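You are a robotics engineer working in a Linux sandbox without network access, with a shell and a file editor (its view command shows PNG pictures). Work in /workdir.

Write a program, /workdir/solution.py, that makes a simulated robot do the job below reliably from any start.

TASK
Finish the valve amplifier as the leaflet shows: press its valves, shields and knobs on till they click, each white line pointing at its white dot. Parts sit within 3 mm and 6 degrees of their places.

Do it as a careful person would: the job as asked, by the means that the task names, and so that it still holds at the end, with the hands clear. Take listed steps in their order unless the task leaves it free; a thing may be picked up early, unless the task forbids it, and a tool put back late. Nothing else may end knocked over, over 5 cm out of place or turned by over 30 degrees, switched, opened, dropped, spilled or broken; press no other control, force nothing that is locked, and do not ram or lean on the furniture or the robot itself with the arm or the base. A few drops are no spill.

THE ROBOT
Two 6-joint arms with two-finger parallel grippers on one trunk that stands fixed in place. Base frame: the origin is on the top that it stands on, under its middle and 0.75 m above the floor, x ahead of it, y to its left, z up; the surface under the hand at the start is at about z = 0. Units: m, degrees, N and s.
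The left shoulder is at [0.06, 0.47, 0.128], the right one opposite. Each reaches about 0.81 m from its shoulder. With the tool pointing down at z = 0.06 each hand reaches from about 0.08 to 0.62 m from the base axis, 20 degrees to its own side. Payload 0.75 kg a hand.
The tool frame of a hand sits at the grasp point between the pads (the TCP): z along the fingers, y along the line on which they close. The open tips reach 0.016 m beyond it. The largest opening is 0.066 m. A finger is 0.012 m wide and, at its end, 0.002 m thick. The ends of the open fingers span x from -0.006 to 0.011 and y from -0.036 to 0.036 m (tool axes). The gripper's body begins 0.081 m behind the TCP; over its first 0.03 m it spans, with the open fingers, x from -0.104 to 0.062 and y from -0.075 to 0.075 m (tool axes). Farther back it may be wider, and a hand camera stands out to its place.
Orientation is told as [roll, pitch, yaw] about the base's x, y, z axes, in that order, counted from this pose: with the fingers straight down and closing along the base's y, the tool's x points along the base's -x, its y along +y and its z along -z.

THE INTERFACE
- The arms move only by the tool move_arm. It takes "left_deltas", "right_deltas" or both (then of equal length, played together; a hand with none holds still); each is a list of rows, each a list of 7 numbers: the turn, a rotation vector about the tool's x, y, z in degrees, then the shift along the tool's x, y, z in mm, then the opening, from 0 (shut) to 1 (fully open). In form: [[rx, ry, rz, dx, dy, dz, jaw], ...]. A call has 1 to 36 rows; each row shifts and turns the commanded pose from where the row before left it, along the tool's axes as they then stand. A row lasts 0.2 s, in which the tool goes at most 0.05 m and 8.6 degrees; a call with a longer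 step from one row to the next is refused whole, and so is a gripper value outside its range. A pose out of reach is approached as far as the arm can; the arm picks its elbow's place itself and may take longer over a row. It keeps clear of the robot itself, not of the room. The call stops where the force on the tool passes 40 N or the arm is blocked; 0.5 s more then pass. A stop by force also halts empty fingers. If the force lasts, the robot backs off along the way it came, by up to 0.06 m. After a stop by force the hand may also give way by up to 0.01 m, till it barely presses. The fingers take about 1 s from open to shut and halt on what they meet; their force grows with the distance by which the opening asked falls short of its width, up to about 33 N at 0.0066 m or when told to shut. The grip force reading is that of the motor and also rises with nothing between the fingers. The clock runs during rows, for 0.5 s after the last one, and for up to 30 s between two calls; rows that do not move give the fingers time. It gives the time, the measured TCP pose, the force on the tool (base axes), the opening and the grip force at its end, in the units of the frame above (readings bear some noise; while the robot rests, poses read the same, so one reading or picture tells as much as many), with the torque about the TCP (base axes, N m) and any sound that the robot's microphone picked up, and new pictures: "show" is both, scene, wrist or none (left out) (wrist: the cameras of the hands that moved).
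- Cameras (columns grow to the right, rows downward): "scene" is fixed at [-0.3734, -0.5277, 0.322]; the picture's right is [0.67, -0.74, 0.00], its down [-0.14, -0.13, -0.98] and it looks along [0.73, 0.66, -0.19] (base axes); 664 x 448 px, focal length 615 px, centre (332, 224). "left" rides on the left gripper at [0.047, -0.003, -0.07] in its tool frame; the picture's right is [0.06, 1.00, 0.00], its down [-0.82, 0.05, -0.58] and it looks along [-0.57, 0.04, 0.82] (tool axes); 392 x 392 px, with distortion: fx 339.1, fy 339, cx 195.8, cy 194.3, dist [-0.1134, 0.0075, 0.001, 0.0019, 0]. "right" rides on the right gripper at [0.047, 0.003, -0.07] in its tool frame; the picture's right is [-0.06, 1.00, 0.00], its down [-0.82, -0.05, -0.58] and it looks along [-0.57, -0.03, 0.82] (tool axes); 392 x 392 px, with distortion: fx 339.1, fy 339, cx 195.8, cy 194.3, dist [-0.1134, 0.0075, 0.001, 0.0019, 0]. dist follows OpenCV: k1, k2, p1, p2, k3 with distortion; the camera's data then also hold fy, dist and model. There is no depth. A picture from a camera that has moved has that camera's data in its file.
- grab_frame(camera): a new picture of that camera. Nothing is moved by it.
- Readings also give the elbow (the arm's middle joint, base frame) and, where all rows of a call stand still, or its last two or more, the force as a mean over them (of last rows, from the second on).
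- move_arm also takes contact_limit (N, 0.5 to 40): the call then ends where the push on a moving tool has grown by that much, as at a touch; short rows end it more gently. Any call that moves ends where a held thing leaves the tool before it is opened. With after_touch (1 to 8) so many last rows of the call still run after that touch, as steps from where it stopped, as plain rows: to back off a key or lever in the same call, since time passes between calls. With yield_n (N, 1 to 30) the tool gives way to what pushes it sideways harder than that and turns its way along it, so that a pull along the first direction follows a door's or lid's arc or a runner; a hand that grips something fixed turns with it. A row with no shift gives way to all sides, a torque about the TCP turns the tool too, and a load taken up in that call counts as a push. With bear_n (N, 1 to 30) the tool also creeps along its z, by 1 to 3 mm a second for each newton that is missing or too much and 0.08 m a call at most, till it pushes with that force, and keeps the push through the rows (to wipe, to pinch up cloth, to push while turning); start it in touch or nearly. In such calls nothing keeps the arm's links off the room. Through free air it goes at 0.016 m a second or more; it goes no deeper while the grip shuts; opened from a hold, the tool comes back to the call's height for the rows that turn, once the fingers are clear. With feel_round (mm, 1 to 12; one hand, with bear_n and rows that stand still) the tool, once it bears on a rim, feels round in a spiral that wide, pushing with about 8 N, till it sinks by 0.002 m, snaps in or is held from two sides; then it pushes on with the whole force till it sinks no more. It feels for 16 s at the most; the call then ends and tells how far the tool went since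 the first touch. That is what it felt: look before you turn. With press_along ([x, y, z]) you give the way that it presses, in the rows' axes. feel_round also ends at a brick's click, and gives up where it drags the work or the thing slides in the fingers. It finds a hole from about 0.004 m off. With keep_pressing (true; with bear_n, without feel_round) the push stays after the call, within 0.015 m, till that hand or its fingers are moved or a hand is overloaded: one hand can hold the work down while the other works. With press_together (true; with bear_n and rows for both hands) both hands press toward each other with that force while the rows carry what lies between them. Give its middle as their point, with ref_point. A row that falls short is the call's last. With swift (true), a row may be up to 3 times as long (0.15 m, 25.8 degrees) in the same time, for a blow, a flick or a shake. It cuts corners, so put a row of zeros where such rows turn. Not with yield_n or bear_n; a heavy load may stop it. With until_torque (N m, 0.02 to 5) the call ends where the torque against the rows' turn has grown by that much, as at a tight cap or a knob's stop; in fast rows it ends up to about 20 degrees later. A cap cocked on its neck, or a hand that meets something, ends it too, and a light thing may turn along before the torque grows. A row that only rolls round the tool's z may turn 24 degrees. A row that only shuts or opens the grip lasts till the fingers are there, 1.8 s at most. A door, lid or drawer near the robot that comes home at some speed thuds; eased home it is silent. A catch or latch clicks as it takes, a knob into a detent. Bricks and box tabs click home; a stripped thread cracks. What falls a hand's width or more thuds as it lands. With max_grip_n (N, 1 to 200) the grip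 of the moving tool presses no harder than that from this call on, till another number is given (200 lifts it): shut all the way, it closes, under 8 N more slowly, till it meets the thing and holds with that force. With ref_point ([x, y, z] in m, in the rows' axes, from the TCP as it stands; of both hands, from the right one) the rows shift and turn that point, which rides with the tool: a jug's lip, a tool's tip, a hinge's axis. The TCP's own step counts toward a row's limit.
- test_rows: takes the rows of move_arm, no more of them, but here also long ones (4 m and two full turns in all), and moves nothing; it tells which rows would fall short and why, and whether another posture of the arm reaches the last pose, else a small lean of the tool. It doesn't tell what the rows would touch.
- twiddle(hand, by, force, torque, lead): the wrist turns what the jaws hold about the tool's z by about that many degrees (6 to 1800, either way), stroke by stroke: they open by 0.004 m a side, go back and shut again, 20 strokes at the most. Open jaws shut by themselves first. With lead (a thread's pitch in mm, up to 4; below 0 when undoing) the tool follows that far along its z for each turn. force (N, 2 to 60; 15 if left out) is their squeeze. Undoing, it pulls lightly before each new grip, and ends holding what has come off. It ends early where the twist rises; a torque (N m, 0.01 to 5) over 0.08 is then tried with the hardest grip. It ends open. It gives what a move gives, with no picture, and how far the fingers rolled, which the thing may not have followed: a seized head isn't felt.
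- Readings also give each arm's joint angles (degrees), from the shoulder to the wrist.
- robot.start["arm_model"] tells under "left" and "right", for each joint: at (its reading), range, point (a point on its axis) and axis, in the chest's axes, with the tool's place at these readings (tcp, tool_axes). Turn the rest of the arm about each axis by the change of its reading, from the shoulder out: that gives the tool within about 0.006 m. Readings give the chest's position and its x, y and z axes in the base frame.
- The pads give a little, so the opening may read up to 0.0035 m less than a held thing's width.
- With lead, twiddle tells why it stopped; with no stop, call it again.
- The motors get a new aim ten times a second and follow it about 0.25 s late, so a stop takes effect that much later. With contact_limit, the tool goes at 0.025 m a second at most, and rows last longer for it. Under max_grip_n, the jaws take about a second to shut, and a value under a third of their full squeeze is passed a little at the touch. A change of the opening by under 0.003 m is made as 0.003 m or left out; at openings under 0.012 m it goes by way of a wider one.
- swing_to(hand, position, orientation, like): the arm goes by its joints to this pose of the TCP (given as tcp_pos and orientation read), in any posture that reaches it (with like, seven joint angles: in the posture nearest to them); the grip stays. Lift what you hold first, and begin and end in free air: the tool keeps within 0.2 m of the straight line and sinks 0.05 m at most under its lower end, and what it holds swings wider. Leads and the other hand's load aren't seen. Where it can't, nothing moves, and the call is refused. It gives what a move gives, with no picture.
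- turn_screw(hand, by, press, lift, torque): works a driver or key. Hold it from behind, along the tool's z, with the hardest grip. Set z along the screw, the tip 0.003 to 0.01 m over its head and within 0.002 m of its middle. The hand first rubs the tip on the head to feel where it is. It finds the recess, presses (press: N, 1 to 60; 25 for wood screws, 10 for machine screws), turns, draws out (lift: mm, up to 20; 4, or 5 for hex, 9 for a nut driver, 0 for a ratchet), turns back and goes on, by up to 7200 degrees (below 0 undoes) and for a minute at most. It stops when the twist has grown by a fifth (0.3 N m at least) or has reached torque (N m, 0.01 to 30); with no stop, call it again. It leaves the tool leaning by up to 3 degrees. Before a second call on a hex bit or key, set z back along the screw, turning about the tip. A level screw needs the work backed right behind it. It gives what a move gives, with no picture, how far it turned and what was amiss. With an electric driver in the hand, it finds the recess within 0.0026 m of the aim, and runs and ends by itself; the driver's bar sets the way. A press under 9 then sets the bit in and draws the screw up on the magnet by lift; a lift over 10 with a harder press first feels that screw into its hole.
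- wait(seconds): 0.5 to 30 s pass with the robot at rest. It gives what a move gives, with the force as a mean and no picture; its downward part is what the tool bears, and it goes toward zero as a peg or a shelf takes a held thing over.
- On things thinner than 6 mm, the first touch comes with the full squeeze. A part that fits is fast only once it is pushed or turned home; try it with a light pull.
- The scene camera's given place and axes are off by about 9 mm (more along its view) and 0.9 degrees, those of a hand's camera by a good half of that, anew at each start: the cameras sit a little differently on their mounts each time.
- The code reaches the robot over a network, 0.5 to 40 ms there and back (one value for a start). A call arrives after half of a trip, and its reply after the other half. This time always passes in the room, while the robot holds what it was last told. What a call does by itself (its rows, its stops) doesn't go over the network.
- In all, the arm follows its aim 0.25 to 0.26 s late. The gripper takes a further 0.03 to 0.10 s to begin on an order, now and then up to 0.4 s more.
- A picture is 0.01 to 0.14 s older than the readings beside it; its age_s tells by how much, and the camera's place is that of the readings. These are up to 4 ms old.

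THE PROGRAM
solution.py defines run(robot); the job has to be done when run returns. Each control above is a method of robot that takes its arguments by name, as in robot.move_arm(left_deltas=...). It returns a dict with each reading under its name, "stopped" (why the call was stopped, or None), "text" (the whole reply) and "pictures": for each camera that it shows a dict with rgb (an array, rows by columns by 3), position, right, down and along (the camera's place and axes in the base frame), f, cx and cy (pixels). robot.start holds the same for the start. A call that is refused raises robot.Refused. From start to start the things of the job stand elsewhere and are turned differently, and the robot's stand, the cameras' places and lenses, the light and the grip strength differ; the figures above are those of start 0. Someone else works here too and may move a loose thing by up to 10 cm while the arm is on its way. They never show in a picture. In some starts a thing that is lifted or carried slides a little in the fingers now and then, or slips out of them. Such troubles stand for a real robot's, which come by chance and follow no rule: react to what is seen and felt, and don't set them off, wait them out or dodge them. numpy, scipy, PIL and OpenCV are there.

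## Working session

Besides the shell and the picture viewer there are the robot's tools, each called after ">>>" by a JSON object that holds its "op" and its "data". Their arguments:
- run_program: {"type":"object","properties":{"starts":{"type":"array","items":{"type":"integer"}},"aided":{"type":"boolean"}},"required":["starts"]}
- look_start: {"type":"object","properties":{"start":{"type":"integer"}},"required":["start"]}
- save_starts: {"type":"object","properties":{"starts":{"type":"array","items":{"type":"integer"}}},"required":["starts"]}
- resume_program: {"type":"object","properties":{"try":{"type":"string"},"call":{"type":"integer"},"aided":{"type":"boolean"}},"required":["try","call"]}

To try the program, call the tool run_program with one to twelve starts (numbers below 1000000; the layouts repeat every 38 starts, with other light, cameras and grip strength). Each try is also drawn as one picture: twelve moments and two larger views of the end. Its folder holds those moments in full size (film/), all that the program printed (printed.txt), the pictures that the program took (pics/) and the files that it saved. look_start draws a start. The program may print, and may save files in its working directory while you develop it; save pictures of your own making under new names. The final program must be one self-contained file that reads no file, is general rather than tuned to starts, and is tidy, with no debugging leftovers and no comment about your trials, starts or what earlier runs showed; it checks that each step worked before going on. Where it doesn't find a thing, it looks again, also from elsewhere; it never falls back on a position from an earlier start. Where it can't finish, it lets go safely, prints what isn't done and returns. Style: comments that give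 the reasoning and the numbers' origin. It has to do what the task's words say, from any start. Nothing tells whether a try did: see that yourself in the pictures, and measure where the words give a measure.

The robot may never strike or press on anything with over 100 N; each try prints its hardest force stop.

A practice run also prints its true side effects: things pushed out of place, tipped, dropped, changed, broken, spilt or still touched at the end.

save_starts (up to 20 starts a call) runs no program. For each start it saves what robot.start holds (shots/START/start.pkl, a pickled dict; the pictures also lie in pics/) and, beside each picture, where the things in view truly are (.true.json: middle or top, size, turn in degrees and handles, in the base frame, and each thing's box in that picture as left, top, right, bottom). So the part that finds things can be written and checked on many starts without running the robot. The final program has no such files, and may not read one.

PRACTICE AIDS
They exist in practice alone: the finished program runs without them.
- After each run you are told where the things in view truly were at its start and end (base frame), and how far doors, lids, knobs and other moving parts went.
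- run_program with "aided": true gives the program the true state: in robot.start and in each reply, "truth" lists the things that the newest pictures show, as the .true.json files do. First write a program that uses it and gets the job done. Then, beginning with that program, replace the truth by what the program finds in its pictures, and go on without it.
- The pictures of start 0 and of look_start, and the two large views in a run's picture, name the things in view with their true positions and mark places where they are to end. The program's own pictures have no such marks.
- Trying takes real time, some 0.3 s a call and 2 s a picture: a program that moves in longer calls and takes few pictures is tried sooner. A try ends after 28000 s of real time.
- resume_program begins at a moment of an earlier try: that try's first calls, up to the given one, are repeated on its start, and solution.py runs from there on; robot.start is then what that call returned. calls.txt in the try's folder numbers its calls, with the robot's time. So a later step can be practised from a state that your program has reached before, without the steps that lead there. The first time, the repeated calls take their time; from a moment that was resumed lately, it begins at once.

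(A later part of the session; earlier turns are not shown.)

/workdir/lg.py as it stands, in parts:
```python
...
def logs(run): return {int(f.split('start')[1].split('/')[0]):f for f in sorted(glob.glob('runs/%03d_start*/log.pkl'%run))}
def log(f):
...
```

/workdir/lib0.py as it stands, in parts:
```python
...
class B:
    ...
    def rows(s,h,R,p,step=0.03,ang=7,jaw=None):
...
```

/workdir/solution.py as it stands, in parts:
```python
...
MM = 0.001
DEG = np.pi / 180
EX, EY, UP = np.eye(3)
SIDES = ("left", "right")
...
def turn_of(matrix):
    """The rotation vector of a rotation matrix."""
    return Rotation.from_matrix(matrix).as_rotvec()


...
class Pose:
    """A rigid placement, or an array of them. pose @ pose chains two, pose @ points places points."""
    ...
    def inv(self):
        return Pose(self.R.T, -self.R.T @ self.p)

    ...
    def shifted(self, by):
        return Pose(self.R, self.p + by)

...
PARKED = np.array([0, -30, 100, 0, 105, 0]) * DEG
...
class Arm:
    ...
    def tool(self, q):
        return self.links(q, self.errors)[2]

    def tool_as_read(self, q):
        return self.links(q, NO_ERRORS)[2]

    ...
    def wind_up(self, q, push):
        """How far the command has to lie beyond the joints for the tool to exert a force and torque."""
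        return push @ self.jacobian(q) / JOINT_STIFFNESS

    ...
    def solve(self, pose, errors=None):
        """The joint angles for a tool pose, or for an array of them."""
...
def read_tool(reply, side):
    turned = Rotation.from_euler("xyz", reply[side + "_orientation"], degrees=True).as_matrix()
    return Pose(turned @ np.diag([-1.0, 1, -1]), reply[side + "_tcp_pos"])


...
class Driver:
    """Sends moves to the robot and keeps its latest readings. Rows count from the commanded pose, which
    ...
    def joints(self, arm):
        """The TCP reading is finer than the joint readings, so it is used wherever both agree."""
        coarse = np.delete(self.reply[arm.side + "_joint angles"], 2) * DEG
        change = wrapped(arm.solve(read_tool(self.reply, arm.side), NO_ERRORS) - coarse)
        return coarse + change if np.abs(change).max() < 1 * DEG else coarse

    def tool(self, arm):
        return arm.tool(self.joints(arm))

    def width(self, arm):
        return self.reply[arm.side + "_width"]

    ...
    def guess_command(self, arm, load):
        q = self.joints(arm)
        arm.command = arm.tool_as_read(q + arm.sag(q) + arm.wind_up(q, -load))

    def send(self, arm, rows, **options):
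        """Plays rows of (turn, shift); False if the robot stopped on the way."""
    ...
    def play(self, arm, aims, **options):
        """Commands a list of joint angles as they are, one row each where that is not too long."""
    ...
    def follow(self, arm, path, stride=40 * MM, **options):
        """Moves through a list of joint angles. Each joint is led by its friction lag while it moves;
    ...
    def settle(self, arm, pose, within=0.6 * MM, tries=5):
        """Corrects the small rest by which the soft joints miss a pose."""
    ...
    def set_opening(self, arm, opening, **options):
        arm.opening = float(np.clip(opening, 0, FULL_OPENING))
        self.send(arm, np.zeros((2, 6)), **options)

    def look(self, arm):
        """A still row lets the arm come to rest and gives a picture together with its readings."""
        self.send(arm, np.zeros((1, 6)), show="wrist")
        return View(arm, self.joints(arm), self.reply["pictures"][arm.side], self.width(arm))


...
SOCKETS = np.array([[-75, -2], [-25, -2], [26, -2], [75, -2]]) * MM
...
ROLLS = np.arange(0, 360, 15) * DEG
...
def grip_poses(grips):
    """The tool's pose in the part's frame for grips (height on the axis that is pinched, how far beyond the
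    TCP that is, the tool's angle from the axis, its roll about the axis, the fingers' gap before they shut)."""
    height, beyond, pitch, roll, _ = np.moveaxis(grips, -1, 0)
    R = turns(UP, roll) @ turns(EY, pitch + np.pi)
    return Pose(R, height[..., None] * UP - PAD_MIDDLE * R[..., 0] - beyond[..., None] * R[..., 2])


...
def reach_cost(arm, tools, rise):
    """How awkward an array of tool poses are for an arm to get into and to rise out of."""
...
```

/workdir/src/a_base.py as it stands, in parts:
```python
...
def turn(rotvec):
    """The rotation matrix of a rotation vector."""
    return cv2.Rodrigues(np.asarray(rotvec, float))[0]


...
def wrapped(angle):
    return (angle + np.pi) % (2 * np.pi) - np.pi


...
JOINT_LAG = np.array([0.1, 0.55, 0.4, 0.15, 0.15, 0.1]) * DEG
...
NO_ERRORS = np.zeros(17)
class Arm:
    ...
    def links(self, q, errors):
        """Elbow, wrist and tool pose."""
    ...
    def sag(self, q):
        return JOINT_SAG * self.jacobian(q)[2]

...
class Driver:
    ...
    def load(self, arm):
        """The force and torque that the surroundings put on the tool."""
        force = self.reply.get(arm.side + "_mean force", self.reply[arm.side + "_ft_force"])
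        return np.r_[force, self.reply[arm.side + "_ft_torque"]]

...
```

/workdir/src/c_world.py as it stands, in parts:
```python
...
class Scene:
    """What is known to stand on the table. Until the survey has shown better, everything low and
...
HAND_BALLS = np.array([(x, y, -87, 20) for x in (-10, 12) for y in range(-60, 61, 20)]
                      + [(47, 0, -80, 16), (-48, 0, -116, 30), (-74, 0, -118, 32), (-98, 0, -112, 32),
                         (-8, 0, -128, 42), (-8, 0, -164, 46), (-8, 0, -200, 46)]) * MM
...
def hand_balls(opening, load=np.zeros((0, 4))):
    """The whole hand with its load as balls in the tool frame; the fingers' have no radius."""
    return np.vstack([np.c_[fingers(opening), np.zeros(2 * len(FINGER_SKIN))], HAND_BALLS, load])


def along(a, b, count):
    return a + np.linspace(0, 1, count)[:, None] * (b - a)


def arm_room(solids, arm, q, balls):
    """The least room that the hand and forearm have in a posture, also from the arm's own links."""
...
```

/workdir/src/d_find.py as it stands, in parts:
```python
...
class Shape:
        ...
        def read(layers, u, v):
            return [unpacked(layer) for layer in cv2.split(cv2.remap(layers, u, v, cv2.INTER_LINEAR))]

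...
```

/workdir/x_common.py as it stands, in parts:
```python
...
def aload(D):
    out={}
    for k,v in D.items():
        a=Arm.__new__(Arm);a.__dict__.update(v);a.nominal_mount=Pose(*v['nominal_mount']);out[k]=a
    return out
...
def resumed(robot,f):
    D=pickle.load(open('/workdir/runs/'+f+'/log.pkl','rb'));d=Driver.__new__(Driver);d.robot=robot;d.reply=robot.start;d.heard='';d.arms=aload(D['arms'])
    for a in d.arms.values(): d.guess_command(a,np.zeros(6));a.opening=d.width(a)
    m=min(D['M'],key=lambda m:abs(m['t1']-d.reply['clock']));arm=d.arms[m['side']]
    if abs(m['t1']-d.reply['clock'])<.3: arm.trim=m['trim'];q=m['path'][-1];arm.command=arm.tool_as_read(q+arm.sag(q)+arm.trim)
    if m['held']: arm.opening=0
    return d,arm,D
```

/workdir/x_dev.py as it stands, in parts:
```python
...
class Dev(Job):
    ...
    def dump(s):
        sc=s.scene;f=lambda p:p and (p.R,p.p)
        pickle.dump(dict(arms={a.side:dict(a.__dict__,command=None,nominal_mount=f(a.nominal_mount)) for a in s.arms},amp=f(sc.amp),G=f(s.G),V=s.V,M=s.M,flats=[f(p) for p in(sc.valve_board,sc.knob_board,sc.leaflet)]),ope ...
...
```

>>> {"op": "resume_program", "data": {"try": "027_start4", "call": 325, "aided": true}}

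```text
start 4: the program ran to its end; ended at 722 s after 9 calls; force stops 0; side effects: valve shield is still touched; valve short is still touched; picture: runs/029_start4/film.png
truly, at the start (base frame, m): valve amplifier middle [0.306, 0.058, 0.051], turned -19.0 degrees; short valve middle [0.26, 0.296, 0.045], turned -90.0 degrees; short valve middle [0.26, 0.234, 0.045], turned -90.0 degrees; tall valve middle [0.33, 0.296, 0.058], turned -90.0 degrees; tall valve middle [0.33, 0.234, 0.058], turned -90.0 degrees; valve shield middle [0.361, -0.161, 0.046], turned -94.0 degrees; valve shield middle [0.356, -0.229, 0.046], turned -94.0 degrees; pointer knob middle [0.237, -0.163, 0.017], turned 163.0 degrees; pointer knob middle [0.297, -0.191, 0.017], turned -94.0 degrees; pointer knob middle [0.205, -0.204, 0.011], turned 89.0 degrees; knob board middle [0.309, -0.192, 0.004], turned -94.0 degrees; valve board middle [0.295, 0.265, 0.012], turned -90.0 degrees; amplifier leaflet middle [0.595, 0.032, 0.133], turned -85.0 degrees; red plug middle [0.262, -0.291, 0.007], turned 90.0 degrees; red patch lead middle [0.392, -0.312, 0.003]; red plug middle [0.262, -0.333, 0.007], turned 90.0 degrees
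truly, at the end (base frame, m): valve amplifier middle [0.306, 0.058, 0.051], turned -19.0 degrees; short valve middle [0.281, 0.064, 0.086], turned -20.0 degrees; short valve middle [0.234, 0.081, 0.086], turned -19.0 degrees; tall valve middle [0.376, 0.032, 0.099], turned -19.0 degrees; tall valve middle [0.33, 0.048, 0.099], turned -19.0 degrees; valve shield middle [0.281, 0.063, 0.089], turned -113.0 degrees; valve shield middle [0.356, -0.229, 0.046], turned -94.0 degrees; pointer knob middle [0.238, -0.163, 0.017], turned 163.0 degrees; pointer knob middle [0.297, -0.191, 0.017], turned -94.0 degrees; pointer knob middle [0.205, -0.204, 0.011], turned 89.0 degrees; valve board middle [0.293, 0.266, 0.012], turned -90.0 degrees; knob board middle [0.309, -0.192, 0.004], turned -94.0 degrees; orange t-shirt middle [0.384, 0.519, 0.034], its own corners (two of the hem, then the upper outer ends) [[0.464, 0.523, 0.001], [0.393, 0.511, 0.001], [0.331, 0.614, 0.001], [0.438, 0.458, 0.001]], the middle of its top edge [0.304, 0.531, 0.01], 17% lying open; amplifier leaflet middle [0.595, 0.032, 0.133], turned -85.0 degrees; red plug middle [0.262, -0.291, 0.007], turned 90.0 degrees; red patch lead middle [0.392, -0.312, 0.003]
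start [276.1  64.9 124.9] [ 20.8  15.5 -96.6] [-1.  -2.4 -1.9] w35.8 g32.0  [([0.282, 0.065, 0.089], 0)]
[[ 53.6 -18.6   2.3]
 [-18.6  17.    4.4]
 [  2.3   4.4  18.7]]
16 [275.3  64.2 124.1] [ 20.6  15.1 -96.7] [ 3.3  9.3 17.8] w35.8 g31.7  [([0.281, 0.064, 0.089], 1)]
21 [273.8  62.7 123. ] [ 20.2  14.3 -96.9] [ 2.   3.9 18.9] w36.2 g32.2  [([0.28, 0.063, 0.089], 3)]
26 [271.1  61.1 113.4] [ 18.8  11.9 -97.5] [ 4.  10.7 19.1] w36.2 g31.6  [([0.28, 0.063, 0.089], 3)]
30 [269.9  59.7 108.9] [ 18.   10.7 -97.8] [ 0.2 -2.1 20.6] w35.8 g32.1 pop [([0.281, 0.063, 0.089], 3)]
```

```bash
cd /workdir; for s in 3 25 10 1; do echo "== $s"; grep -E "plan|pressed" runs/027_start$s/log.txt | grep -B1 pressed | grep -v "^--" | sed -E 's/.*plan (.*) > .*/\1/; s/.*\] ([0-9:. -]*)(\[L.*\] )?(F16.*)/    \3/' | paste - - | cut -c1-200; done
```

```text
== 3
short valve left c0.0 r6.4 h38 b-2 p-0 roll180 g6.4	    F16:16 F21:22 [pressed w28.1 e0.3,-0.1,-0.5 t0/0 y-1.4]
short valve left c0.0 r6.0 h52 b5 p-0 roll180 g6.3	    F16:18 F21:23 [pressed w26.1 e-0.1,0.1,-0.8 t0/0 y1.5]
tall valve left c0.0 r6.9 h53 b9 p-0 roll180 g7.0	    F16:18 F21:21 F26:25 [pressed w26.6 e-0.3,0.3,-0.3 t0/0 y-1.9]
tall valve left c0.2 r4.9 h77 b5 p-11 roll177 g5.3	    F16:17 F21:24 [pressed w26.8 e0.6,0.2,-0.7 t0/0 y-1.5]
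shield left c1.1 r6.9 h55 b2 p-25 roll293 g7.9	    F16:14 F21:21 F26:27 [pressed w35.0 e-0.3,0.3,-1.1 t0/0]
shield right c5.4 r1.3 h62 b4 p-45 roll267 g7.5	    F16:15 F21:18 F26:24 F30:24 [pressed w35.0 e-0.4,-2.1,0.3 t4/3]
knob right c2.0 r3.2 h12 b11 p-21 roll304 g4.3	    F16:11 F21:18 [pressed w20.3 e-0.3,0.7,0.5 t1/0 y3.3]
knob right c0.6 r4.8 h12 b12 p7 roll78 g5.2	    F16:12 [pressed w20.3 e-0.2,1.3,1.0 t0/1 y-1.1]
knob left c0.0 r5.7 h12 b13 p-0 roll63 g5.7	    F16:11 F21:18 [pressed w20.1 e-0.4,0.9,0.6 t0/0 y-0.3]
== 25
short valve left c0.2 r5.5 h39 b4 p1 roll179 g5.5	    F16:15 F21:18 F26:25 [pressed w27.9 e0.3,0.4,-0.8 t0/0 y1.1]
short valve left c0.0 r5.1 h51 b4 p0 roll180 g5.5	    F16:14 F21:23 F26:23 [pressed w26.2 e0.3,0.9,-1.3 t0/0 y1.2]
tall valve left c0.0 r6.6 h50 b10 p-0 roll180 g7.0	    F16:9 F21:21 F26:25 [pressed w26.9 e0.3,0.8,-1.1 t0/0 y1.0]
tall valve left c0.0 r5.7 h77 b7 p-0 roll180 g5.7	    F16:14 F21:18 F26:26 [pressed w26.9 e-0.2,1.1,-1.0 t0/0 y-1.0]
shield left c4.7 r4.2 h64 b8 p60 roll257 g4.5	    F16:13 F21:17 [pressed w35.4 e0.0,1.7,-1.1 t1/2]
shield right c6.8 r1.8 h62 b7 p-53 roll90 g1.8	    F16:12 F21:18 F26:19 [pressed w35.0 e-0.9,-0.8,0.1 t1/3]
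knob right c0.5 r5.3 h11 b10 p10 roll62 g5.7	    F16:14 F21:21 [pressed w20.1 e-0.4,0.3,0.4 t1/1 y0.8]
knob right c0.0 r5.1 h12 b13 p0 roll42 g5.1	    F16:17 [pressed w20.7 e-0.1,1.5,0.1 t0/1 y0.0]
knob right c0.1 r5.6 h11 b11 p5 roll44 g5.8	    F16:18 F21:23 [pressed w20.7 e-0.1,1.2,0.1 t1/0 y0.8]
== 10
short valve left c0.0 r5.4 h38 b-1 p0 roll180 g5.4	    F16:9 F21:17 F26:24 [pressed w28.3 e0.1,0.0,-1.4 t0/0 y-1.1]
short valve left c0.0 r5.7 h51 b8 p-0 roll180 g5.7	    F16:14 F21:21 F26:23 [pressed w26.1 e-0.3,0.0,-0.8 t0/0 y-0.9]
tall valve left c0.0 r6.9 h56 b7 p-0 roll180 g6.9	    F16:10 F21:22 F26:22 [pressed w26.9 e0.3,0.0,-0.9 t0/0 y-2.0]
tall valve left c0.1 r5.4 h78 b5 p-5 roll178 g5.4	    F16:10 F21:17 F26:23 [pressed w26.9 e0.3,0.2,-1.5 t1/0 y-1.8]
shield right c3.2 r4.9 h62 b5 p35 roll94 g5.7	    F16:14 F21:19 F26:22 [pressed w35.0 e-0.4,-1.6,-1.5 t1/3]
shield left c0.5 r5.1 h62 b8 p-17 roll323 g5.7	    F16:12 F21:19 F26:20 F30:23 [pressed w35.1 e1.0,1.4,-5.7 t0/1]
knob right c2.6 r4.2 h11 b12 p-17 roll296 g4.2	    F16:17 F21:19 [pressed w20.1 e-0.5,-0.0,-0.1 t0/2 y-0.6]
knob right c0.3 r5.1 h10 b12 p5 roll226 g5.5	    F16:16 [pressed w20.8 e0.1,-0.1,0.1 t0/0 y-0.1]
knob right c0.0 r5.3 h12 b10 p4 roll224 g5.3	    F16:15 F21:22 [pressed w20.8 e0.2,-0.0,0.1 t0/0 y0.0]
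== 1
short valve left c0.0 r5.2 h37 b1 p-0 roll180 g5.2	    F16:19 F21:26 [pressed w28.3 e-0.3,0.2,-0.6 t0/0 y0.3]
short valve left c0.0 r5.0 h52 b8 p0 roll179 g5.0	    F16:13 F21:25 [pressed w26.0 e0.0,0.3,-1.3 t0/0 y-0.1]
tall valve left c0.0 r5.8 h48 b11 p-0 roll180 g5.8	    F16:15 F21:23 [pressed w26.9 e0.1,-0.1,-1.3 t1/0 y2.1]
tall valve left c0.1 r5.1 h77 b6 p-7 roll178 g5.3	    F16:20 F21:23 [pressed w26.9 e0.0,0.2,-0.9 t1/0 y0.7]
shield right c4.7 r4.3 h63 b6 p44 roll269 g8.3	1868 204    [hover w36.0 e0.2,-0.1,0.0 t0/1] 65:66.2 57:60.8 55:59.3 53:56.0 47:49.7 41:44.3 38:40.4 31:34.5 29:30.5 21:23.6 15:16.4 7:13.6 8:11.4 5:11.8
shield left c0.6 r5.1 h36 b4 p-18 roll213 g5.1	    F16:18 F21:19 F26:17 [pressed w35.1 e-2.6,4.5,-12.3 t2/0]
knob right c2.8 r3.9 h11 b13 p-19 roll301 g4.3	    F16:12 F21:17 [pressed w20.2 e-1.1,-0.5,0.2 t0/5 y-1.0]
knob right c0.6 r4.8 h10 b12 p4 roll222 g5.1	    F16:13 F21:19 [pressed w20.7 e-0.1,-0.1,0.1 t0/0 y-0.3]
knob right c0.1 r5.4 h11 b12 p5 roll219 g5.4	    F16:14 F21:19 [pressed w20.6 e0.5,0.1,-0.1 t0/0 y-0.5]
```

```bash
cd /workdir; cat > e18.py <<'E'

def run(robot):
    np.set_printoptions(precision=0,suppress=True,linewidth=200)
    d=Driver(robot);rng=np.random.default_rng(0);out=[];seen=set()
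    for arm in d.arms.values(): d.follow(arm,[PARKED])
    for side in SIDES:
      arm=d.arms[side];n=0
      while n<(450 if side=='left' else 150):
        q=rng.uniform([-30,-60,115,-120,14,-169],[74,30,172,120,122,169])*DEG;t=arm.tool_as_read(q)
        if not(0.01<t.p[2]<0.2 and t.R[2,2]<-0.35 and t.p[0]>0.08 and abs(t.p[1])<0.5): continue
        n+=1;s=arm.command.inv()@t
        try: r=robot.test_rows(**{side+'_deltas':[list(np.r_[turn_of(s.R)/DEG,s.p/MM,1])]})
        except Exception as e: print('X',e);continue
        out.append((side,q,r['text']));k=''.join(c for c in r['text'] if c.isalpha())
        if k not in seen and len(seen)<8: seen.add(k);print(q/DEG,r['text'][:330])
    pickle.dump(out,open('probe.pkl','wb'))
E
cat src/*.py x_common.py e18.py > solution.py; grep "65:66.2" runs/027_start1/log.txt; grep -A1 pressed runs/027_start{1,3,10,25}/log.txt | grep " put " | sed -E 's/.*put e[^ ]* //; s/ FITTED//' | tr '\n' ';'; grep -E "GONE|SETBACK|STOP|HEARD" runs/027_start{1,3,10,25}/log.txt | cut -c1-200
```

```text
1868 204    [hover w36.0 e0.2,-0.1,0.0 t0/1] 65:66.2 57:60.8 55:59.3 53:56.0 47:49.7 41:44.3 38:40.4 31:34.5 29:30.5 21:23.6 15:16.4 7:13.6 8:11.4 5:11.8 6:13.1 7:13.2 7:14.3 8:10.4 2:9.9 4:9.0 3:5.7 2:4.0 [pressed w36.0 e-0.9,1.3,-0.9 t0/2]
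t0/0 y1.0;t0/0 y0.0;t0/0 y3.0;t0/0 y0.0;t0/0;t0/0;t0/0 y-2.0;t0/0 y0.0;t0/0 y-1.0;t0/0 y-1.0;t0/0 y1.0;t0/0 y-1.0;t0/0 y-2.0;t0/0;t0/0;t0/0 y3.0;t0/0 y-1.0;t0/0 y0.0;t0/0 y-1.0;t0/0 y-1.0;t0/0 y-2.0;t0/0 y-2.0;t0/0;t0/0;t0/0 y-1.0;t0/0 y0.0;t0/0 y0.0;t0/0 y1.0;t0/0 y1.0;t0/0 y1.0;t0/0 y0.0;t0/0;t0/0;t0/0 y1.0;t0/0 y0.0;t0/0 y1.0;runs/027_start1/log.txt: 507  65 examine short valve [325. 231.   1.] n 4 q-0.18 f63  e41.9,41.3,-14.4 t164/92 GONE
runs/027_start1/log.txt: 507  65 SETBACK a short valve is not where it was
runs/027_start1/log.txt:1771 203   HEARD pop
runs/027_start1/log.txt:1794 203   HEARD pop
runs/027_start1/log.txt:1824 203   HEARD pop
runs/027_start1/log.txt:1838 203   HEARD pop
runs/027_start1/log.txt:2038 223   HEARD pop
runs/027_start3/log.txt: 890 128 SETBACK there is no way there
runs/027_start25/log.txt: 699 101 SETBACK the fingers met something beside a shield
```

>>> {"op": "run_program", "data": {"starts": [0]}}

```text
start 0: the program ran to its end; ended at 27 s after 602 calls; force stops 0; side effects: none; picture: runs/030_start0/film.png
truly, at the start (base frame, m): valve amplifier middle [0.272, 0.054, 0.051], turned -92.0 degrees; short valve middle [0.186, 0.321, 0.015], turned 172.0 degrees; short valve middle [0.268, 0.238, 0.045], turned -95.0 degrees; tall valve middle [0.36, 0.426, 0.015], turned -106.0 degrees; tall valve middle [0.338, 0.232, 0.058], turned -95.0 degrees; valve shield middle [0.337, -0.159, 0.027], turned 156.0 degrees; valve shield middle [0.352, -0.262, 0.019], turned -90.0 degrees; pointer knob middle [0.207, -0.119, 0.017], turned -117.0 degrees; pointer knob middle [0.257, -0.117, 0.017], turned -168.0 degrees; pointer knob middle [0.223, -0.233, 0.017], turned -47.0 degrees; amplifier leaflet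 middle [0.541, -0.011, 0.133], turned -92.0 degrees; knob board middle [0.274, -0.167, 0.004], turned -86.0 degrees; valve board middle [0.306, 0.266, 0.012], turned -95.0 degrees; red plug middle [0.262, -0.291, 0.007], turned 90.0 degrees; red patch lead middle [0.391, -0.312, 0.003]; red plug middle [0.262, -0.333, 0.007], turned 90.0 degrees
truly, at the end (base frame, m): valve amplifier middle [0.272, 0.054, 0.051], turned -92.0 degrees; short valve middle [0.186, 0.321, 0.015], turned 172.0 degrees; short valve middle [0.268, 0.238, 0.045], turned -95.0 degrees; tall valve middle [0.36, 0.426, 0.015], turned -106.0 degrees; tall valve middle [0.338, 0.232, 0.058], turned -95.0 degrees; valve shield middle [0.337, -0.159, 0.027], turned 156.0 degrees; valve shield middle [0.352, -0.262, 0.019], turned -90.0 degrees; pointer knob middle [0.207, -0.119, 0.017], turned -117.0 degrees; pointer knob middle [0.257, -0.117, 0.017], turned -168.0 degrees; pointer knob middle [0.223, -0.233, 0.017], turned -47.0 degrees; synthesizer tune knob middle [0.358, -0.496, 0.064], turned to 135.0 degrees (shut 0.0, open 270.0); synthesizer speed knob middle [0.358, -0.552, 0.064], turned to 135.0 degrees (shut 0.0, open 270.0); synthesizer decay knob middle [0.358, -0.608, 0.064], turned to 135.0 degrees (shut 0.0, open 270.0); patch synthesizer middle [0.302, -0.58, 0.029], turned -90.0 degrees; orange t-shirt middle [0.385, 0.519, 0.034], its own corners (two of the hem, then the upper outer ends) [[0.464, 0.523, 0.001], [0.394, 0.511, 0.001], [0.331, 0.614, 0.001], [0.438, 0.457, 0.001]], the middle of its top edge [0.304, 0.531, 0.01], 17% lying open; green plug middle [0.262, -0.416, 0.007], turned 90.0 degrees
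truly, parts that move: synthesizer tune knob turns from 0 (shut) to 270 (open) degrees: 135 at the start, 135 to 135 on the way, 135 at the end; synthesizer speed knob turns from 0 (shut) to 270 (open) degrees: 135 at the start, 135 to 135 on the way, 135 at the end; synthesizer decay knob turns from 0 (shut) to 270 (open) degrees: 135 at the start, 135 to 135 on the way, 135 at the end
[ 69. -19. 158.  -1.  71.  97.] left hand would fall short: row 1 (row 1: the arm would meet the robot's body; short by 0.121 m and 15.0 degrees; no clear posture reaches the last pose from here)
[ 54. -10. 131. -21. 102.  43.] every row is in reach
[ 24. -52. 171.  17.  15.  92.] left hand would fall short: row 1 (row 1: the arm would meet the robot's body; short by 0.011 m and 4.0 degrees; no clear posture reaches the last pose from here; it does with the tool turned by [4.0, 14.0, -4.0] degrees about the base axes)
[  55.   -7.  142.  -59.   22. -163.] left hand would fall short: row 1 (row 1: joint 6 at its end (1 is at the shoulder); short by 0.018 m and 5.0 degrees; another posture of the arm reaches the last pose)
[ 57. -16. 163. -80.  30. -89.] left hand would fall short: row 1 (row 1: joint 6 at its end (1 is at the shoulder); short by 0.056 m and 25.0 degrees; no clear posture reaches the last pose from here; it does with the tool turned by [-2.0, 30.0, -5.0] degrees about the base axes)
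[  68.  -25.  146. -107.   15.   -8.] left hand would fall short: row 1 (row 1: the arm would meet the robot's body; short by 0.14 m and 70.0 degrees; another posture of the arm reaches the last pose)
[ 69.   1. 157. -23.  72. -92.] left hand would fall short: row 1 (row 1: joint 6 at its end (1 is at the shoulder); short by 0.134 m and 75.0 degrees; no clear posture reaches the last pose from here)
[  49.  -43.  163. -102.   23. -113.] left hand would fall short: row 1 (row 1: the arm can't take that pose from this posture; short by 0.018 m and 10.0 degrees; another posture of the arm reaches the last pose)
```

```bash
cd /workdir; export OMP_NUM_THREADS=1 OPENBLAS_NUM_THREADS=1; cat > t22.py <<'E'
exec(open('lg.py').read())
import re
np.set_printoptions(precision=2,suppress=True,linewidth=200)
P=pickle.load(open('runs/030_start0/probe.pkl','rb'));arms=log(logs(27)[0])[0];rows=[]
for side,q,t in P:
    k='ok' if 'every row' in t else 'body' if "meet the robot" in t else 'other';a=arms[side];e,w,T=a.links(q,NO_ERRORS)
    if k=='other' or 'another posture' in t: continue
    H=T@HAND_BALLS[:,:3];sh=a.shoulder
    trunk=(np.hypot(H[:,0],H[:,1])-HAND_BALLS[:,3]).min();base=(np.hypot(H[:,0]-sh[0],H[:,1]-sh[1])-HAND_BALLS[:,3]).min()
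    up=along(sh,e,12);own=(np.linalg.norm(H[:,None]-up,axis=-1).min(1)-HAND_BALLS[:,3]).min()
    rows.append((k=='ok',trunk/MM,base/MM,own/MM,np.hypot(*e[:2])/MM,*(q/DEG),arm_room(Scene(arms.values()).robot,a,q,hand_balls(.05))/MM))
R=np.array(rows);np.set_printoptions(precision=0)
print(len(R),R[:,0].sum());B=R[R[:,0]==0];print(B[np.argsort(-B[:,3])][:22]);print('ok min own');G=R[R[:,0]==1];print(G[np.argsort(G[:,3])][:8])
for lo in range(0,120,10): m=(R[:,3]>=lo)&(R[:,3]<lo+10);print(lo,m.sum(),R[m,0].sum(),end=' | ')
E
python3 t22.py
```

```text
527 433.0
[[   0.  215.  165.  135.  383.   52.   19.  129.    8.   95.  -97.   14.]
 [   0.  331.  121.  122.  457.   28.   -1.  142.   19.   77.   16.   15.]
 [   0.  434.  143.  115.  496.    9.   20.  136.   -5.   89.  147.   -4.]
 [   0.  352.  121.  114.  459.   22.    6.  139.   19.   91.   22.   12.]
 [   0.  409.   98.  107.  473.    3.  -24.  160.   -0.   26.  -76.   -4.]
 [   0.  314.  101.  103.  467.   21.   -5.  152.   38.   58. -102.  -16.]
 [   0.  286.   66.  101.  398.   71.    5.  160.  -54.   62.   22.  -14.]
 [   0.  301.   91.  100.  475.   29.  -12.  154.   56.   79.   66.   21.]
 [   0.  360.   85.  100.  501.   21.  -27.  163.   22.   34.  -40.   -6.]
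 [   0.  275.   94.   99.  510.   59.  -20.  157.    6.   42.   38.   -5.]
 [   0.  285.   97.   99.  492.   58.  -15.  156.  -43.   51.  -40.   18.]
 [   0.  377.   99.   99.  461.   36.   -6.  146.  -10.   67.  103.   -3.]
 [   0.  361.   93.   99.  497.   44.  -18.  164.  -60.   34.   51.  -12.]
 [   0.  221.  136.   98.  374.   69.   12.  135.  -13.   91.  167.   14.]
 [   0.  361.   80.   97.  503.    4.   17.  163.   80.   66.   20.  -51.]
 [   0.  371.   95.   95.  472.   19.   -9.  147.   10.   75.  -28.    4.]
 [   0.  305.   50.   86.  383.   66.   10.  162.  -62.   68.  -45.  -38.]
 [   0.  465.   67.   85.  416.  -27.  -36.  164.   49.   43.   17.   13.]
 [   0.  237.   95.   85.  449.   68.   -6.  141.  -17.  112.  -89.   12.]
 [   0.  319.   78.   84.  411.   52.    7.  156.  -52.   70.  -52.  -24.]
 [   0.  373.   89.   84.  470.   17.   -6.  144.   13.  101.  -34.  -17.]
 [   0.  453.   62.   82.  454.  -14.  -24.  143.   -1.  103.   -1.  -21.]]
ok min own
[[   1.  382.   18.   32.  504.    3.  -54.  156.   22.   62.  132.  -26.]
 [   1.  371.   33.   45.  567.   20.  -58.  159.    5.   64.  -10.  -24.]
 [   1.  396.   47.   49.  447.  -13.  -34.  154.   49.   88.   90.  -22.]
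 [   1.  348.   51.   51.  480.   18.  -16.  155.   38.   47.  149.  -15.]
 [   1.  368.   20.   52.  654.   60.  -55.  153.  -17.   78.  118.   -9.]
 [   1.  370.   32.   54.  443.  -14.  -59.  159.   40.   85.  -18.  -13.]
 [   1.  458.   58.   59.  490.  -25.   -6.  151.   55.   80.  103.  -10.]
 [   1.  312.   42.   60.  565.   60.  -32.  149.  -33.  104. -104.    0.]]
0 4 0.0 | 10 2 0.0 | 20 11 0.0 | 30 8 1.0 | 40 9 2.0 | 50 17 5.0 | 60 15 3.0 | 70 26 15.0 | 80 23 15.0 | 90 32 24.0 | 100 27 23.0 | 110 23 21.0 | 
```

```bash
cd /workdir; export OMP_NUM_THREADS=1 OPENBLAS_NUM_THREADS=1; cat > t23.py <<'E'
exec(open('lg.py').read())
np.set_printoptions(precision=2,suppress=True,linewidth=200)
for s,f in logs(27).items():
    if s in(0,): continue
    D=pickle.load(open(f,'rb'));arms=aload(D['arms']);M=D['M']
    for side in SIDES:
        a=arms[side];L=[m for m in M if m['side']==side and m['ok'] and m['t1']<(715 if s==4 else 1e9) and (m['who']=='go' or m['who2'] in('withdraw','put'))]
        E=np.array([m['q1']-m['path'][-1]-m['trim'] for m in L])/DEG;S=np.array([a.sag(m['path'][-1]) for m in L])/DEG;W=np.array([np.clip(3*(m['path'][-1]-(m['path'][-2] if len(m['path'])>1 else m['q0']))/JOINT_LAG,-1,1) for m in L]);o=''
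        for j in (1,2,4):
            X=np.c_[W[:,j],S[:,j],np.ones(len(L))];c=np.linalg.lstsq(X,E[:,j],rcond=None)[0];o+=' j%d dir%.2f sag%.2f c%.2f sd%.2f>%.2f |'%(j+1,*c,np.sqrt((E[:,j]**2).mean()),(E[:,j]-X@c).std())
        print(s,side[0],len(L),o)
E
python3 t23.py
```

```text
1 l 161  j2 dir0.04 sag-0.26 c0.52 sd0.84>0.49 | j3 dir-0.05 sag-0.57 c-0.37 sd0.52>0.49 | j5 dir0.04 sag0.33 c-0.08 sd0.37>0.36 |
1 r 132  j2 dir-0.08 sag-0.65 c-0.35 sd0.38>0.33 | j3 dir-0.03 sag0.59 c-0.04 sd0.48>0.39 | j5 dir0.06 sag0.06 c0.06 sd0.38>0.36 |
10 l 108  j2 dir-0.01 sag-0.44 c-0.27 sd0.28>0.26 | j3 dir-0.01 sag0.60 c0.22 sd0.21>0.20 | j5 dir-0.02 sag-0.27 c0.13 sd0.23>0.19 |
10 r 97  j2 dir-0.11 sag-0.33 c-0.24 sd0.29>0.27 | j3 dir-0.03 sag1.01 c0.71 sd0.44>0.31 | j5 dir0.01 sag-0.05 c-0.13 sd0.25>0.21 |
25 l 74  j2 dir-0.05 sag-0.32 c-0.20 sd0.35>0.34 | j3 dir-0.10 sag-0.48 c-0.12 sd0.36>0.34 | j5 dir0.03 sag1.09 c0.03 sd0.30>0.28 |
25 r 74  j2 dir-0.12 sag-0.23 c-0.39 sd0.39>0.31 | j3 dir-0.15 sag1.37 c0.81 sd0.53>0.40 | j5 dir-0.03 sag-0.22 c0.01 sd0.27>0.27 |
3 l 121  j2 dir-0.05 sag0.22 c0.22 sd0.37>0.35 | j3 dir-0.08 sag-0.98 c-0.19 sd0.40>0.35 | j5 dir-0.05 sag1.14 c-0.25 sd0.35>0.25 |
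3 r 80  j2 dir-0.08 sag0.23 c0.18 sd0.34>0.33 | j3 dir-0.08 sag-0.00 c0.23 sd0.39>0.30 | j5 dir-0.02 sag0.84 c-0.25 sd0.35>0.23 |
4 l 65  j2 dir0.01 sag-0.02 c0.20 sd0.43>0.38 | j3 dir-0.10 sag-0.41 c-0.07 sd0.43>0.41 | j5 dir-0.04 sag0.75 c-0.16 sd0.36>0.32 |
4 r 35  j2 dir0.04 sag-0.62 c-0.44 sd0.47>0.44 | j3 dir-0.09 sag-2.55 c-1.43 sd0.67>0.59 | j5 dir0.03 sag0.40 c0.16 sd0.44>0.41 |
```

```bash
cd /workdir; cat > e17.py <<'E'

def run(robot):
    np.set_printoptions(precision=1,suppress=True,linewidth=200)
    d,arm,D=resumed(robot,'027_start4')
    def rep(tag):
        d.look(arm);t=d.tool(arm);print(tag,t.p/MM,(t.R[:,2]*100),d.load(arm)[:3],'w%.1f'%(d.width(arm)/MM),repr(d.heard),[(t['centre'],t['tilt']) for t in d.reply['truth'] if 'shield' in t['name'] and t['centre'][1]>0]);d.heard=''
    def lean(F,q):
        ok=d.play(arm,[q+arm.sag(q)+arm.trim+arm.wind_up(q,np.r_[-UP*F,0,0,0])]*4)
        if not ok:
            m=read_tool(d.reply,arm.side);print('STOP',d.reply['stopped'],d.load(arm),'meas',m.p/MM,'guess',arm.command.p/MM)
            for k in range(2):
                d.send(arm,np.zeros((8,6)));d.guess_command(arm,d.load(arm));print('  still',read_tool(d.reply,arm.side).p/MM,d.load(arm),'guess',arm.command.p/MM,list(d.reply)[-6:] if k else '')
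        return ok
    t0=d.tool(arm);lean(0,d.joints(arm));d.set_opening(arm,.05);rep('open')
    c=np.r_[(Pose(*D['amp'])@np.r_[SOCKETS[1],0])[:2],.088+.0012]
    d.follow(arm,[arm.solve(t0.shifted(UP*h)) for h in (.015,.03,.045)]);d.set_opening(arm,.023)
    g=np.array([(.038,.016,p*DEG,r,0) for p in(0,-15,15,-30,30) for r in ROLLS]);T=Pose(np.eye(3),c)@grip_poses(g);k=reach_cost(arm,T,.025).argmin();T=T[k];print(g[k]/DEG,arm.solve(T)/DEG)
    d.follow(arm,[arm.solve(T.shifted(UP*.03))]);d.settle(arm,T.shifted(UP*.006));d.follow(arm,[arm.solve(T)]);rep('on');print('want',T.p/MM)
    aim=T.p.copy()
    for F in (6,10,14,18,22,26,30,36,44,52):
        here=d.tool(arm).p;aim=np.r_[aim[:2]-.6*(here-T.p)[:2],here[2]]
        if not lean(F,arm.solve(Pose(T.R,aim))): break
        rep(F)
    rep('end');lean(0,d.joints(arm));rep('0')
E
cat src/*.py x_common.py e17.py > solution.py
```

```text
(no output)
```

>>> {"op": "resume_program", "data": {"try": "027_start4", "call": 325, "aided": true}}

```text
start 4: the program ran to its end; ended at 754 s after 33 calls; force stops 1, the hardest at 41 N; side effects: valve shield is still touched; picture: runs/031_start4/film.png
truly, at the start (base frame, m): valve amplifier middle [0.306, 0.058, 0.051], turned -19.0 degrees; short valve middle [0.26, 0.296, 0.045], turned -90.0 degrees; short valve middle [0.26, 0.234, 0.045], turned -90.0 degrees; tall valve middle [0.33, 0.296, 0.058], turned -90.0 degrees; tall valve middle [0.33, 0.234, 0.058], turned -90.0 degrees; valve shield middle [0.361, -0.161, 0.046], turned -94.0 degrees; valve shield middle [0.356, -0.229, 0.046], turned -94.0 degrees; pointer knob middle [0.237, -0.163, 0.017], turned 163.0 degrees; pointer knob middle [0.297, -0.191, 0.017], turned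 -94.0 degrees; pointer knob middle [0.205, -0.204, 0.011], turned 89.0 degrees; knob board middle [0.309, -0.192, 0.004], turned -94.0 degrees; valve board middle [0.295, 0.265, 0.012], turned -90.0 degrees; amplifier leaflet middle [0.595, 0.032, 0.133], turned -85.0 degrees; red plug middle [0.262, -0.291, 0.007], turned 90.0 degrees; red patch lead middle [0.392, -0.312, 0.003]; red plug middle [0.262, -0.333, 0.007], turned 90.0 degrees
truly, at the end (base frame, m): valve amplifier middle [0.306, 0.058, 0.051], turned -19.0 degrees; short valve middle [0.282, 0.065, 0.086], turned -19.0 degrees; short valve middle [0.234, 0.081, 0.086], turned -19.0 degrees; tall valve middle [0.376, 0.032, 0.099], turned -19.0 degrees; tall valve middle [0.33, 0.048, 0.099], turned -19.0 degrees; valve shield middle [0.282, 0.065, 0.088], turned -114.0 degrees; valve shield middle [0.356, -0.229, 0.046], turned -94.0 degrees; pointer knob middle [0.238, -0.163, 0.017], turned 163.0 degrees; pointer knob middle [0.297, -0.191, 0.017], turned -94.0 degrees; pointer knob middle [0.205, -0.204, 0.011], turned 89.0 degrees; valve board middle [0.293, 0.266, 0.012], turned -90.0 degrees; knob board middle [0.309, -0.192, 0.004], turned -94.0 degrees; orange t-shirt middle [0.384, 0.519, 0.034], its own corners (two of the hem, then the upper outer ends) [[0.464, 0.523, 0.001], [0.393, 0.511, 0.001], [0.331, 0.614, 0.001], [0.438, 0.458, 0.001]], the middle of its top edge [0.304, 0.531, 0.01], 17% lying open; amplifier leaflet middle [0.595, 0.032, 0.133], turned -85.0 degrees; red plug middle [0.262, -0.291, 0.007], turned 90.0 degrees; red patch lead middle [0.392, -0.312, 0.003]
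open [276.3  64.6 126.7] [ 20.8  15.2 -96.6] [-3.4 -9.7 -3. ] w49.9 '' [([0.282, 0.065, 0.089], 0)]
[  2.2   0.9 -15.  105.    0. ] [ 64.8  39.5  47.9   8.6  79.9 -42.6]
on [276.9  63.7 144.9] [ -6.6  25.6 -96.5] [ 6.1 13.1  6. ] w23.0 '' [([0.282, 0.065, 0.089], 0)]
want [276.6  63.  143.2]
6 [277.4  61.3 144.8] [ -6.9  25.  -96.6] [2.5 5.3 7. ] w23.0 '' [([0.282, 0.064, 0.089], 2)]
10 [277.3  61.3 144.5] [ -6.8  24.8 -96.6] [ 5.3  9.9 13.4] w23.0 '' [([0.282, 0.064, 0.089], 2)]
14 [277.5  59.9 143.8] [ -7.1  24.  -96.8] [-0.3 -1.8 12.1] w23.0 '' [([0.282, 0.063, 0.089], 3)]
18 [277.6  60.1 143.7] [ -7.1  24.  -96.8] [-2.  -6.6 14.4] w23.0 '' [([0.282, 0.063, 0.089], 3)]
22 [276.6  63.2 143.3] [ -7.1  23.6 -96.9] [-3.  -8.1 18. ] w23.0 'snap' [([0.282, 0.065, 0.088], 0)]
26 [276.6  63.2 143.3] [ -7.1  23.6 -96.9] [ 4.1  6.6 29.4] w23.0 '' [([0.282, 0.065, 0.088], 0)]
30 [276.6  63.2 143.2] [ -7.1  23.6 -96.9] [ 2.2  3.7 31. ] w23.0 '' [([0.282, 0.065, 0.088], 0)]
STOP stopped in row 3 (right hand): the force on the tool passed its limit at 41 N (the readings are from after the stop); the commanded pose is now the measured one [ 6.5 11.8 38.6  0.2 -0.   0. ] meas [280.1  67.6 143.1] guess [261.6  42.2  84.4]
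  still [280.2  67.3 143.4] [-3.5 -6.9 -2.2  0.2 -0.   0. ] guess [286.9  73.2 163.9] 
  still [280.3  67.4 143.5] [-2.8 -6.2 -2.2  0.2 -0.   0. ] guess [284.6  73.4 163.6] ["right joints allow a turn about the tool's z of", 'chest position', 'chest axes', 'stops so far', 'truth', 'pictures']
end [276.7  62.8 144.3] [ -6.9  23.7 -96.9] [-2.9 -5.2 -2.1] w23.0 '' [([0.282, 0.065, 0.088], 0)]
0 [275.   60.8 144. ] [ -7.8  22.9 -97. ] [ 6.  11.2  6.7] w23.4 '' [([0.282, 0.065, 0.088], 0)]
```

```bash
cd /workdir; export OMP_NUM_THREADS=1 OPENBLAS_NUM_THREADS=1; cat > t24.py <<'E'
exec(open('lg.py').read())
np.set_printoptions(precision=2,suppress=True,linewidth=200)
for s,f in logs(27).items():
    if s in(0,): continue
    D=pickle.load(open(f,'rb'));arms=aload(D['arms']);M=D['M']
    for side in SIDES:
        a=arms[side];L=[m for m in M if m['side']==side and m['t1']<(715 if s==4 else 1e9)];k=[i for i,m in enumerate(L) if not m['ok']];L=L[:k[0]] if k else L
        E=np.array([m['q1']-m['path'][-1]-m['trim'] for m in L])/DEG;Fr=np.array([a.wind_up(m['q1'],-m['F']) for m in L])/DEG;C=E+Fr
        # rigid delta
        def res(x,C=C):
            d=Pose(turn(x[:3]),x[3:]);return np.array([wrapped(a.solve(d@a.tool_as_read(g),NO_ERRORS)-g) for g in G])/DEG-C
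        G=[m['path'][-1]+a.sag(m['path'][-1])+m['trim'] for m in L];x=least_squares(lambda x:res(x).ravel(),np.zeros(6),x_scale=.01,loss='soft_l1',f_scale=.2).x;R=res(x)
        rms=lambda A:np.sqrt((A**2).mean(0))
        print(s,side[0],len(L),'E',rms(E),'cmd',rms(C),'step',rms(np.diff(C,axis=0))/1.41,'rigid',rms(R),x[:3]/DEG,'E-rigid',rms(E-(R+C)))
E
python3 t24.py
```

```text
1 l 488 E [0.82 0.69 0.49 0.46 0.36 0.56] cmd [0.89 0.7  0.58 0.43 1.05 0.57] step [0.32 0.31 0.39 0.27 0.95 0.37] rigid [0.37 0.4  0.48 0.25 1.   0.37] [ 0.39  0.27 -1.34] E-rigid [0.3  0.42 0.39 0.27 0.29 0.35]
1 r 350 E [0.48 0.38 0.59 0.31 0.35 0.64] cmd [0.64 0.37 0.7  0.32 1.07 0.65] step [0.55 0.28 0.37 0.26 0.95 0.38] rigid [0.5  0.34 0.45 0.23 1.08 0.37] [ 0.03  0.01 -0.02] E-rigid [0.23 0.31 0.38 0.22 0.25 0.36]
10 l 214 E [0.24 0.25 0.21 0.21 0.23 0.31] cmd [0.35 0.26 0.3  0.22 0.78 0.34] step [0.34 0.22 0.29 0.18 0.77 0.31] rigid [0.33 0.25 0.29 0.19 0.78 0.29] [0.12 0.02 0.01] E-rigid [0.2  0.24 0.2  0.18 0.19 0.26]
10 r 173 E [0.12 0.25 0.4  0.22 0.26 0.25] cmd [0.37 0.27 0.42 0.23 0.84 0.28] step [0.37 0.21 0.31 0.21 0.76 0.26] rigid [0.36 0.24 0.34 0.19 0.78 0.27] [-0.11 -0.01 -0.  ] E-rigid [0.11 0.23 0.24 0.17 0.19 0.21]
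25 l 155 E [0.17 0.33 0.33 0.28 0.28 0.33] cmd [0.33 0.37 0.42 0.28 1.09 0.36] step [0.32 0.28 0.35 0.22 0.92 0.3 ] rigid [0.32 0.35 0.37 0.27 1.07 0.36] [0.21 0.07 0.03] E-rigid [0.16 0.31 0.24 0.26 0.26 0.33]
25 r 140 E [0.31 0.35 0.45 0.45 0.25 0.6 ] cmd [0.43 0.43 0.47 0.45 1.1  0.58] step [0.33 0.29 0.37 0.24 1.08 0.3 ] rigid [0.35 0.33 0.42 0.28 1.08 0.35] [-0.07 -0.14  0.08] E-rigid [0.19 0.29 0.32 0.28 0.24 0.37]
3 l 244 E [0.2  0.35 0.41 0.48 0.35 0.49] cmd [0.36 0.38 0.44 0.48 0.93 0.5 ] step [0.31 0.26 0.32 0.27 0.83 0.32] rigid [0.32 0.3  0.31 0.21 0.85 0.3 ] [-0.1  -0.13 -0.18] E-rigid [0.13 0.27 0.22 0.21 0.18 0.26]
3 r 192 E [0.14 0.42 0.49 0.24 0.45 0.3 ] cmd [0.36 0.5  0.55 0.25 1.41 0.38] step [0.35 0.3  0.41 0.23 1.13 0.32] rigid [0.36 0.39 0.48 0.2  1.3  0.34] [ 0.14 -0.1   0.09] E-rigid [0.11 0.33 0.3  0.19 0.25 0.24]
4 l 122 E [0.22 0.41 0.39 0.18 0.38 0.47] cmd [0.35 0.42 0.5  0.2  0.91 0.49] step [0.32 0.29 0.41 0.21 0.87 0.23] rigid [0.32 0.34 0.49 0.21 0.92 0.39] [ 0.05  0.12 -0.32] E-rigid [0.19 0.31 0.39 0.2  0.33 0.36]
4 r 53 E [0.16 0.44 0.66 0.24 0.43 0.31] cmd [0.33 0.5  0.78 0.24 1.49 0.28] step [0.3  0.4  0.66 0.23 1.15 0.26] rigid [0.32 0.46 0.85 0.26 1.4  0.25] [-0.06 -0.04 -0.08] E-rigid [0.16 0.41 0.69 0.26 0.45 0.3 ]
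```

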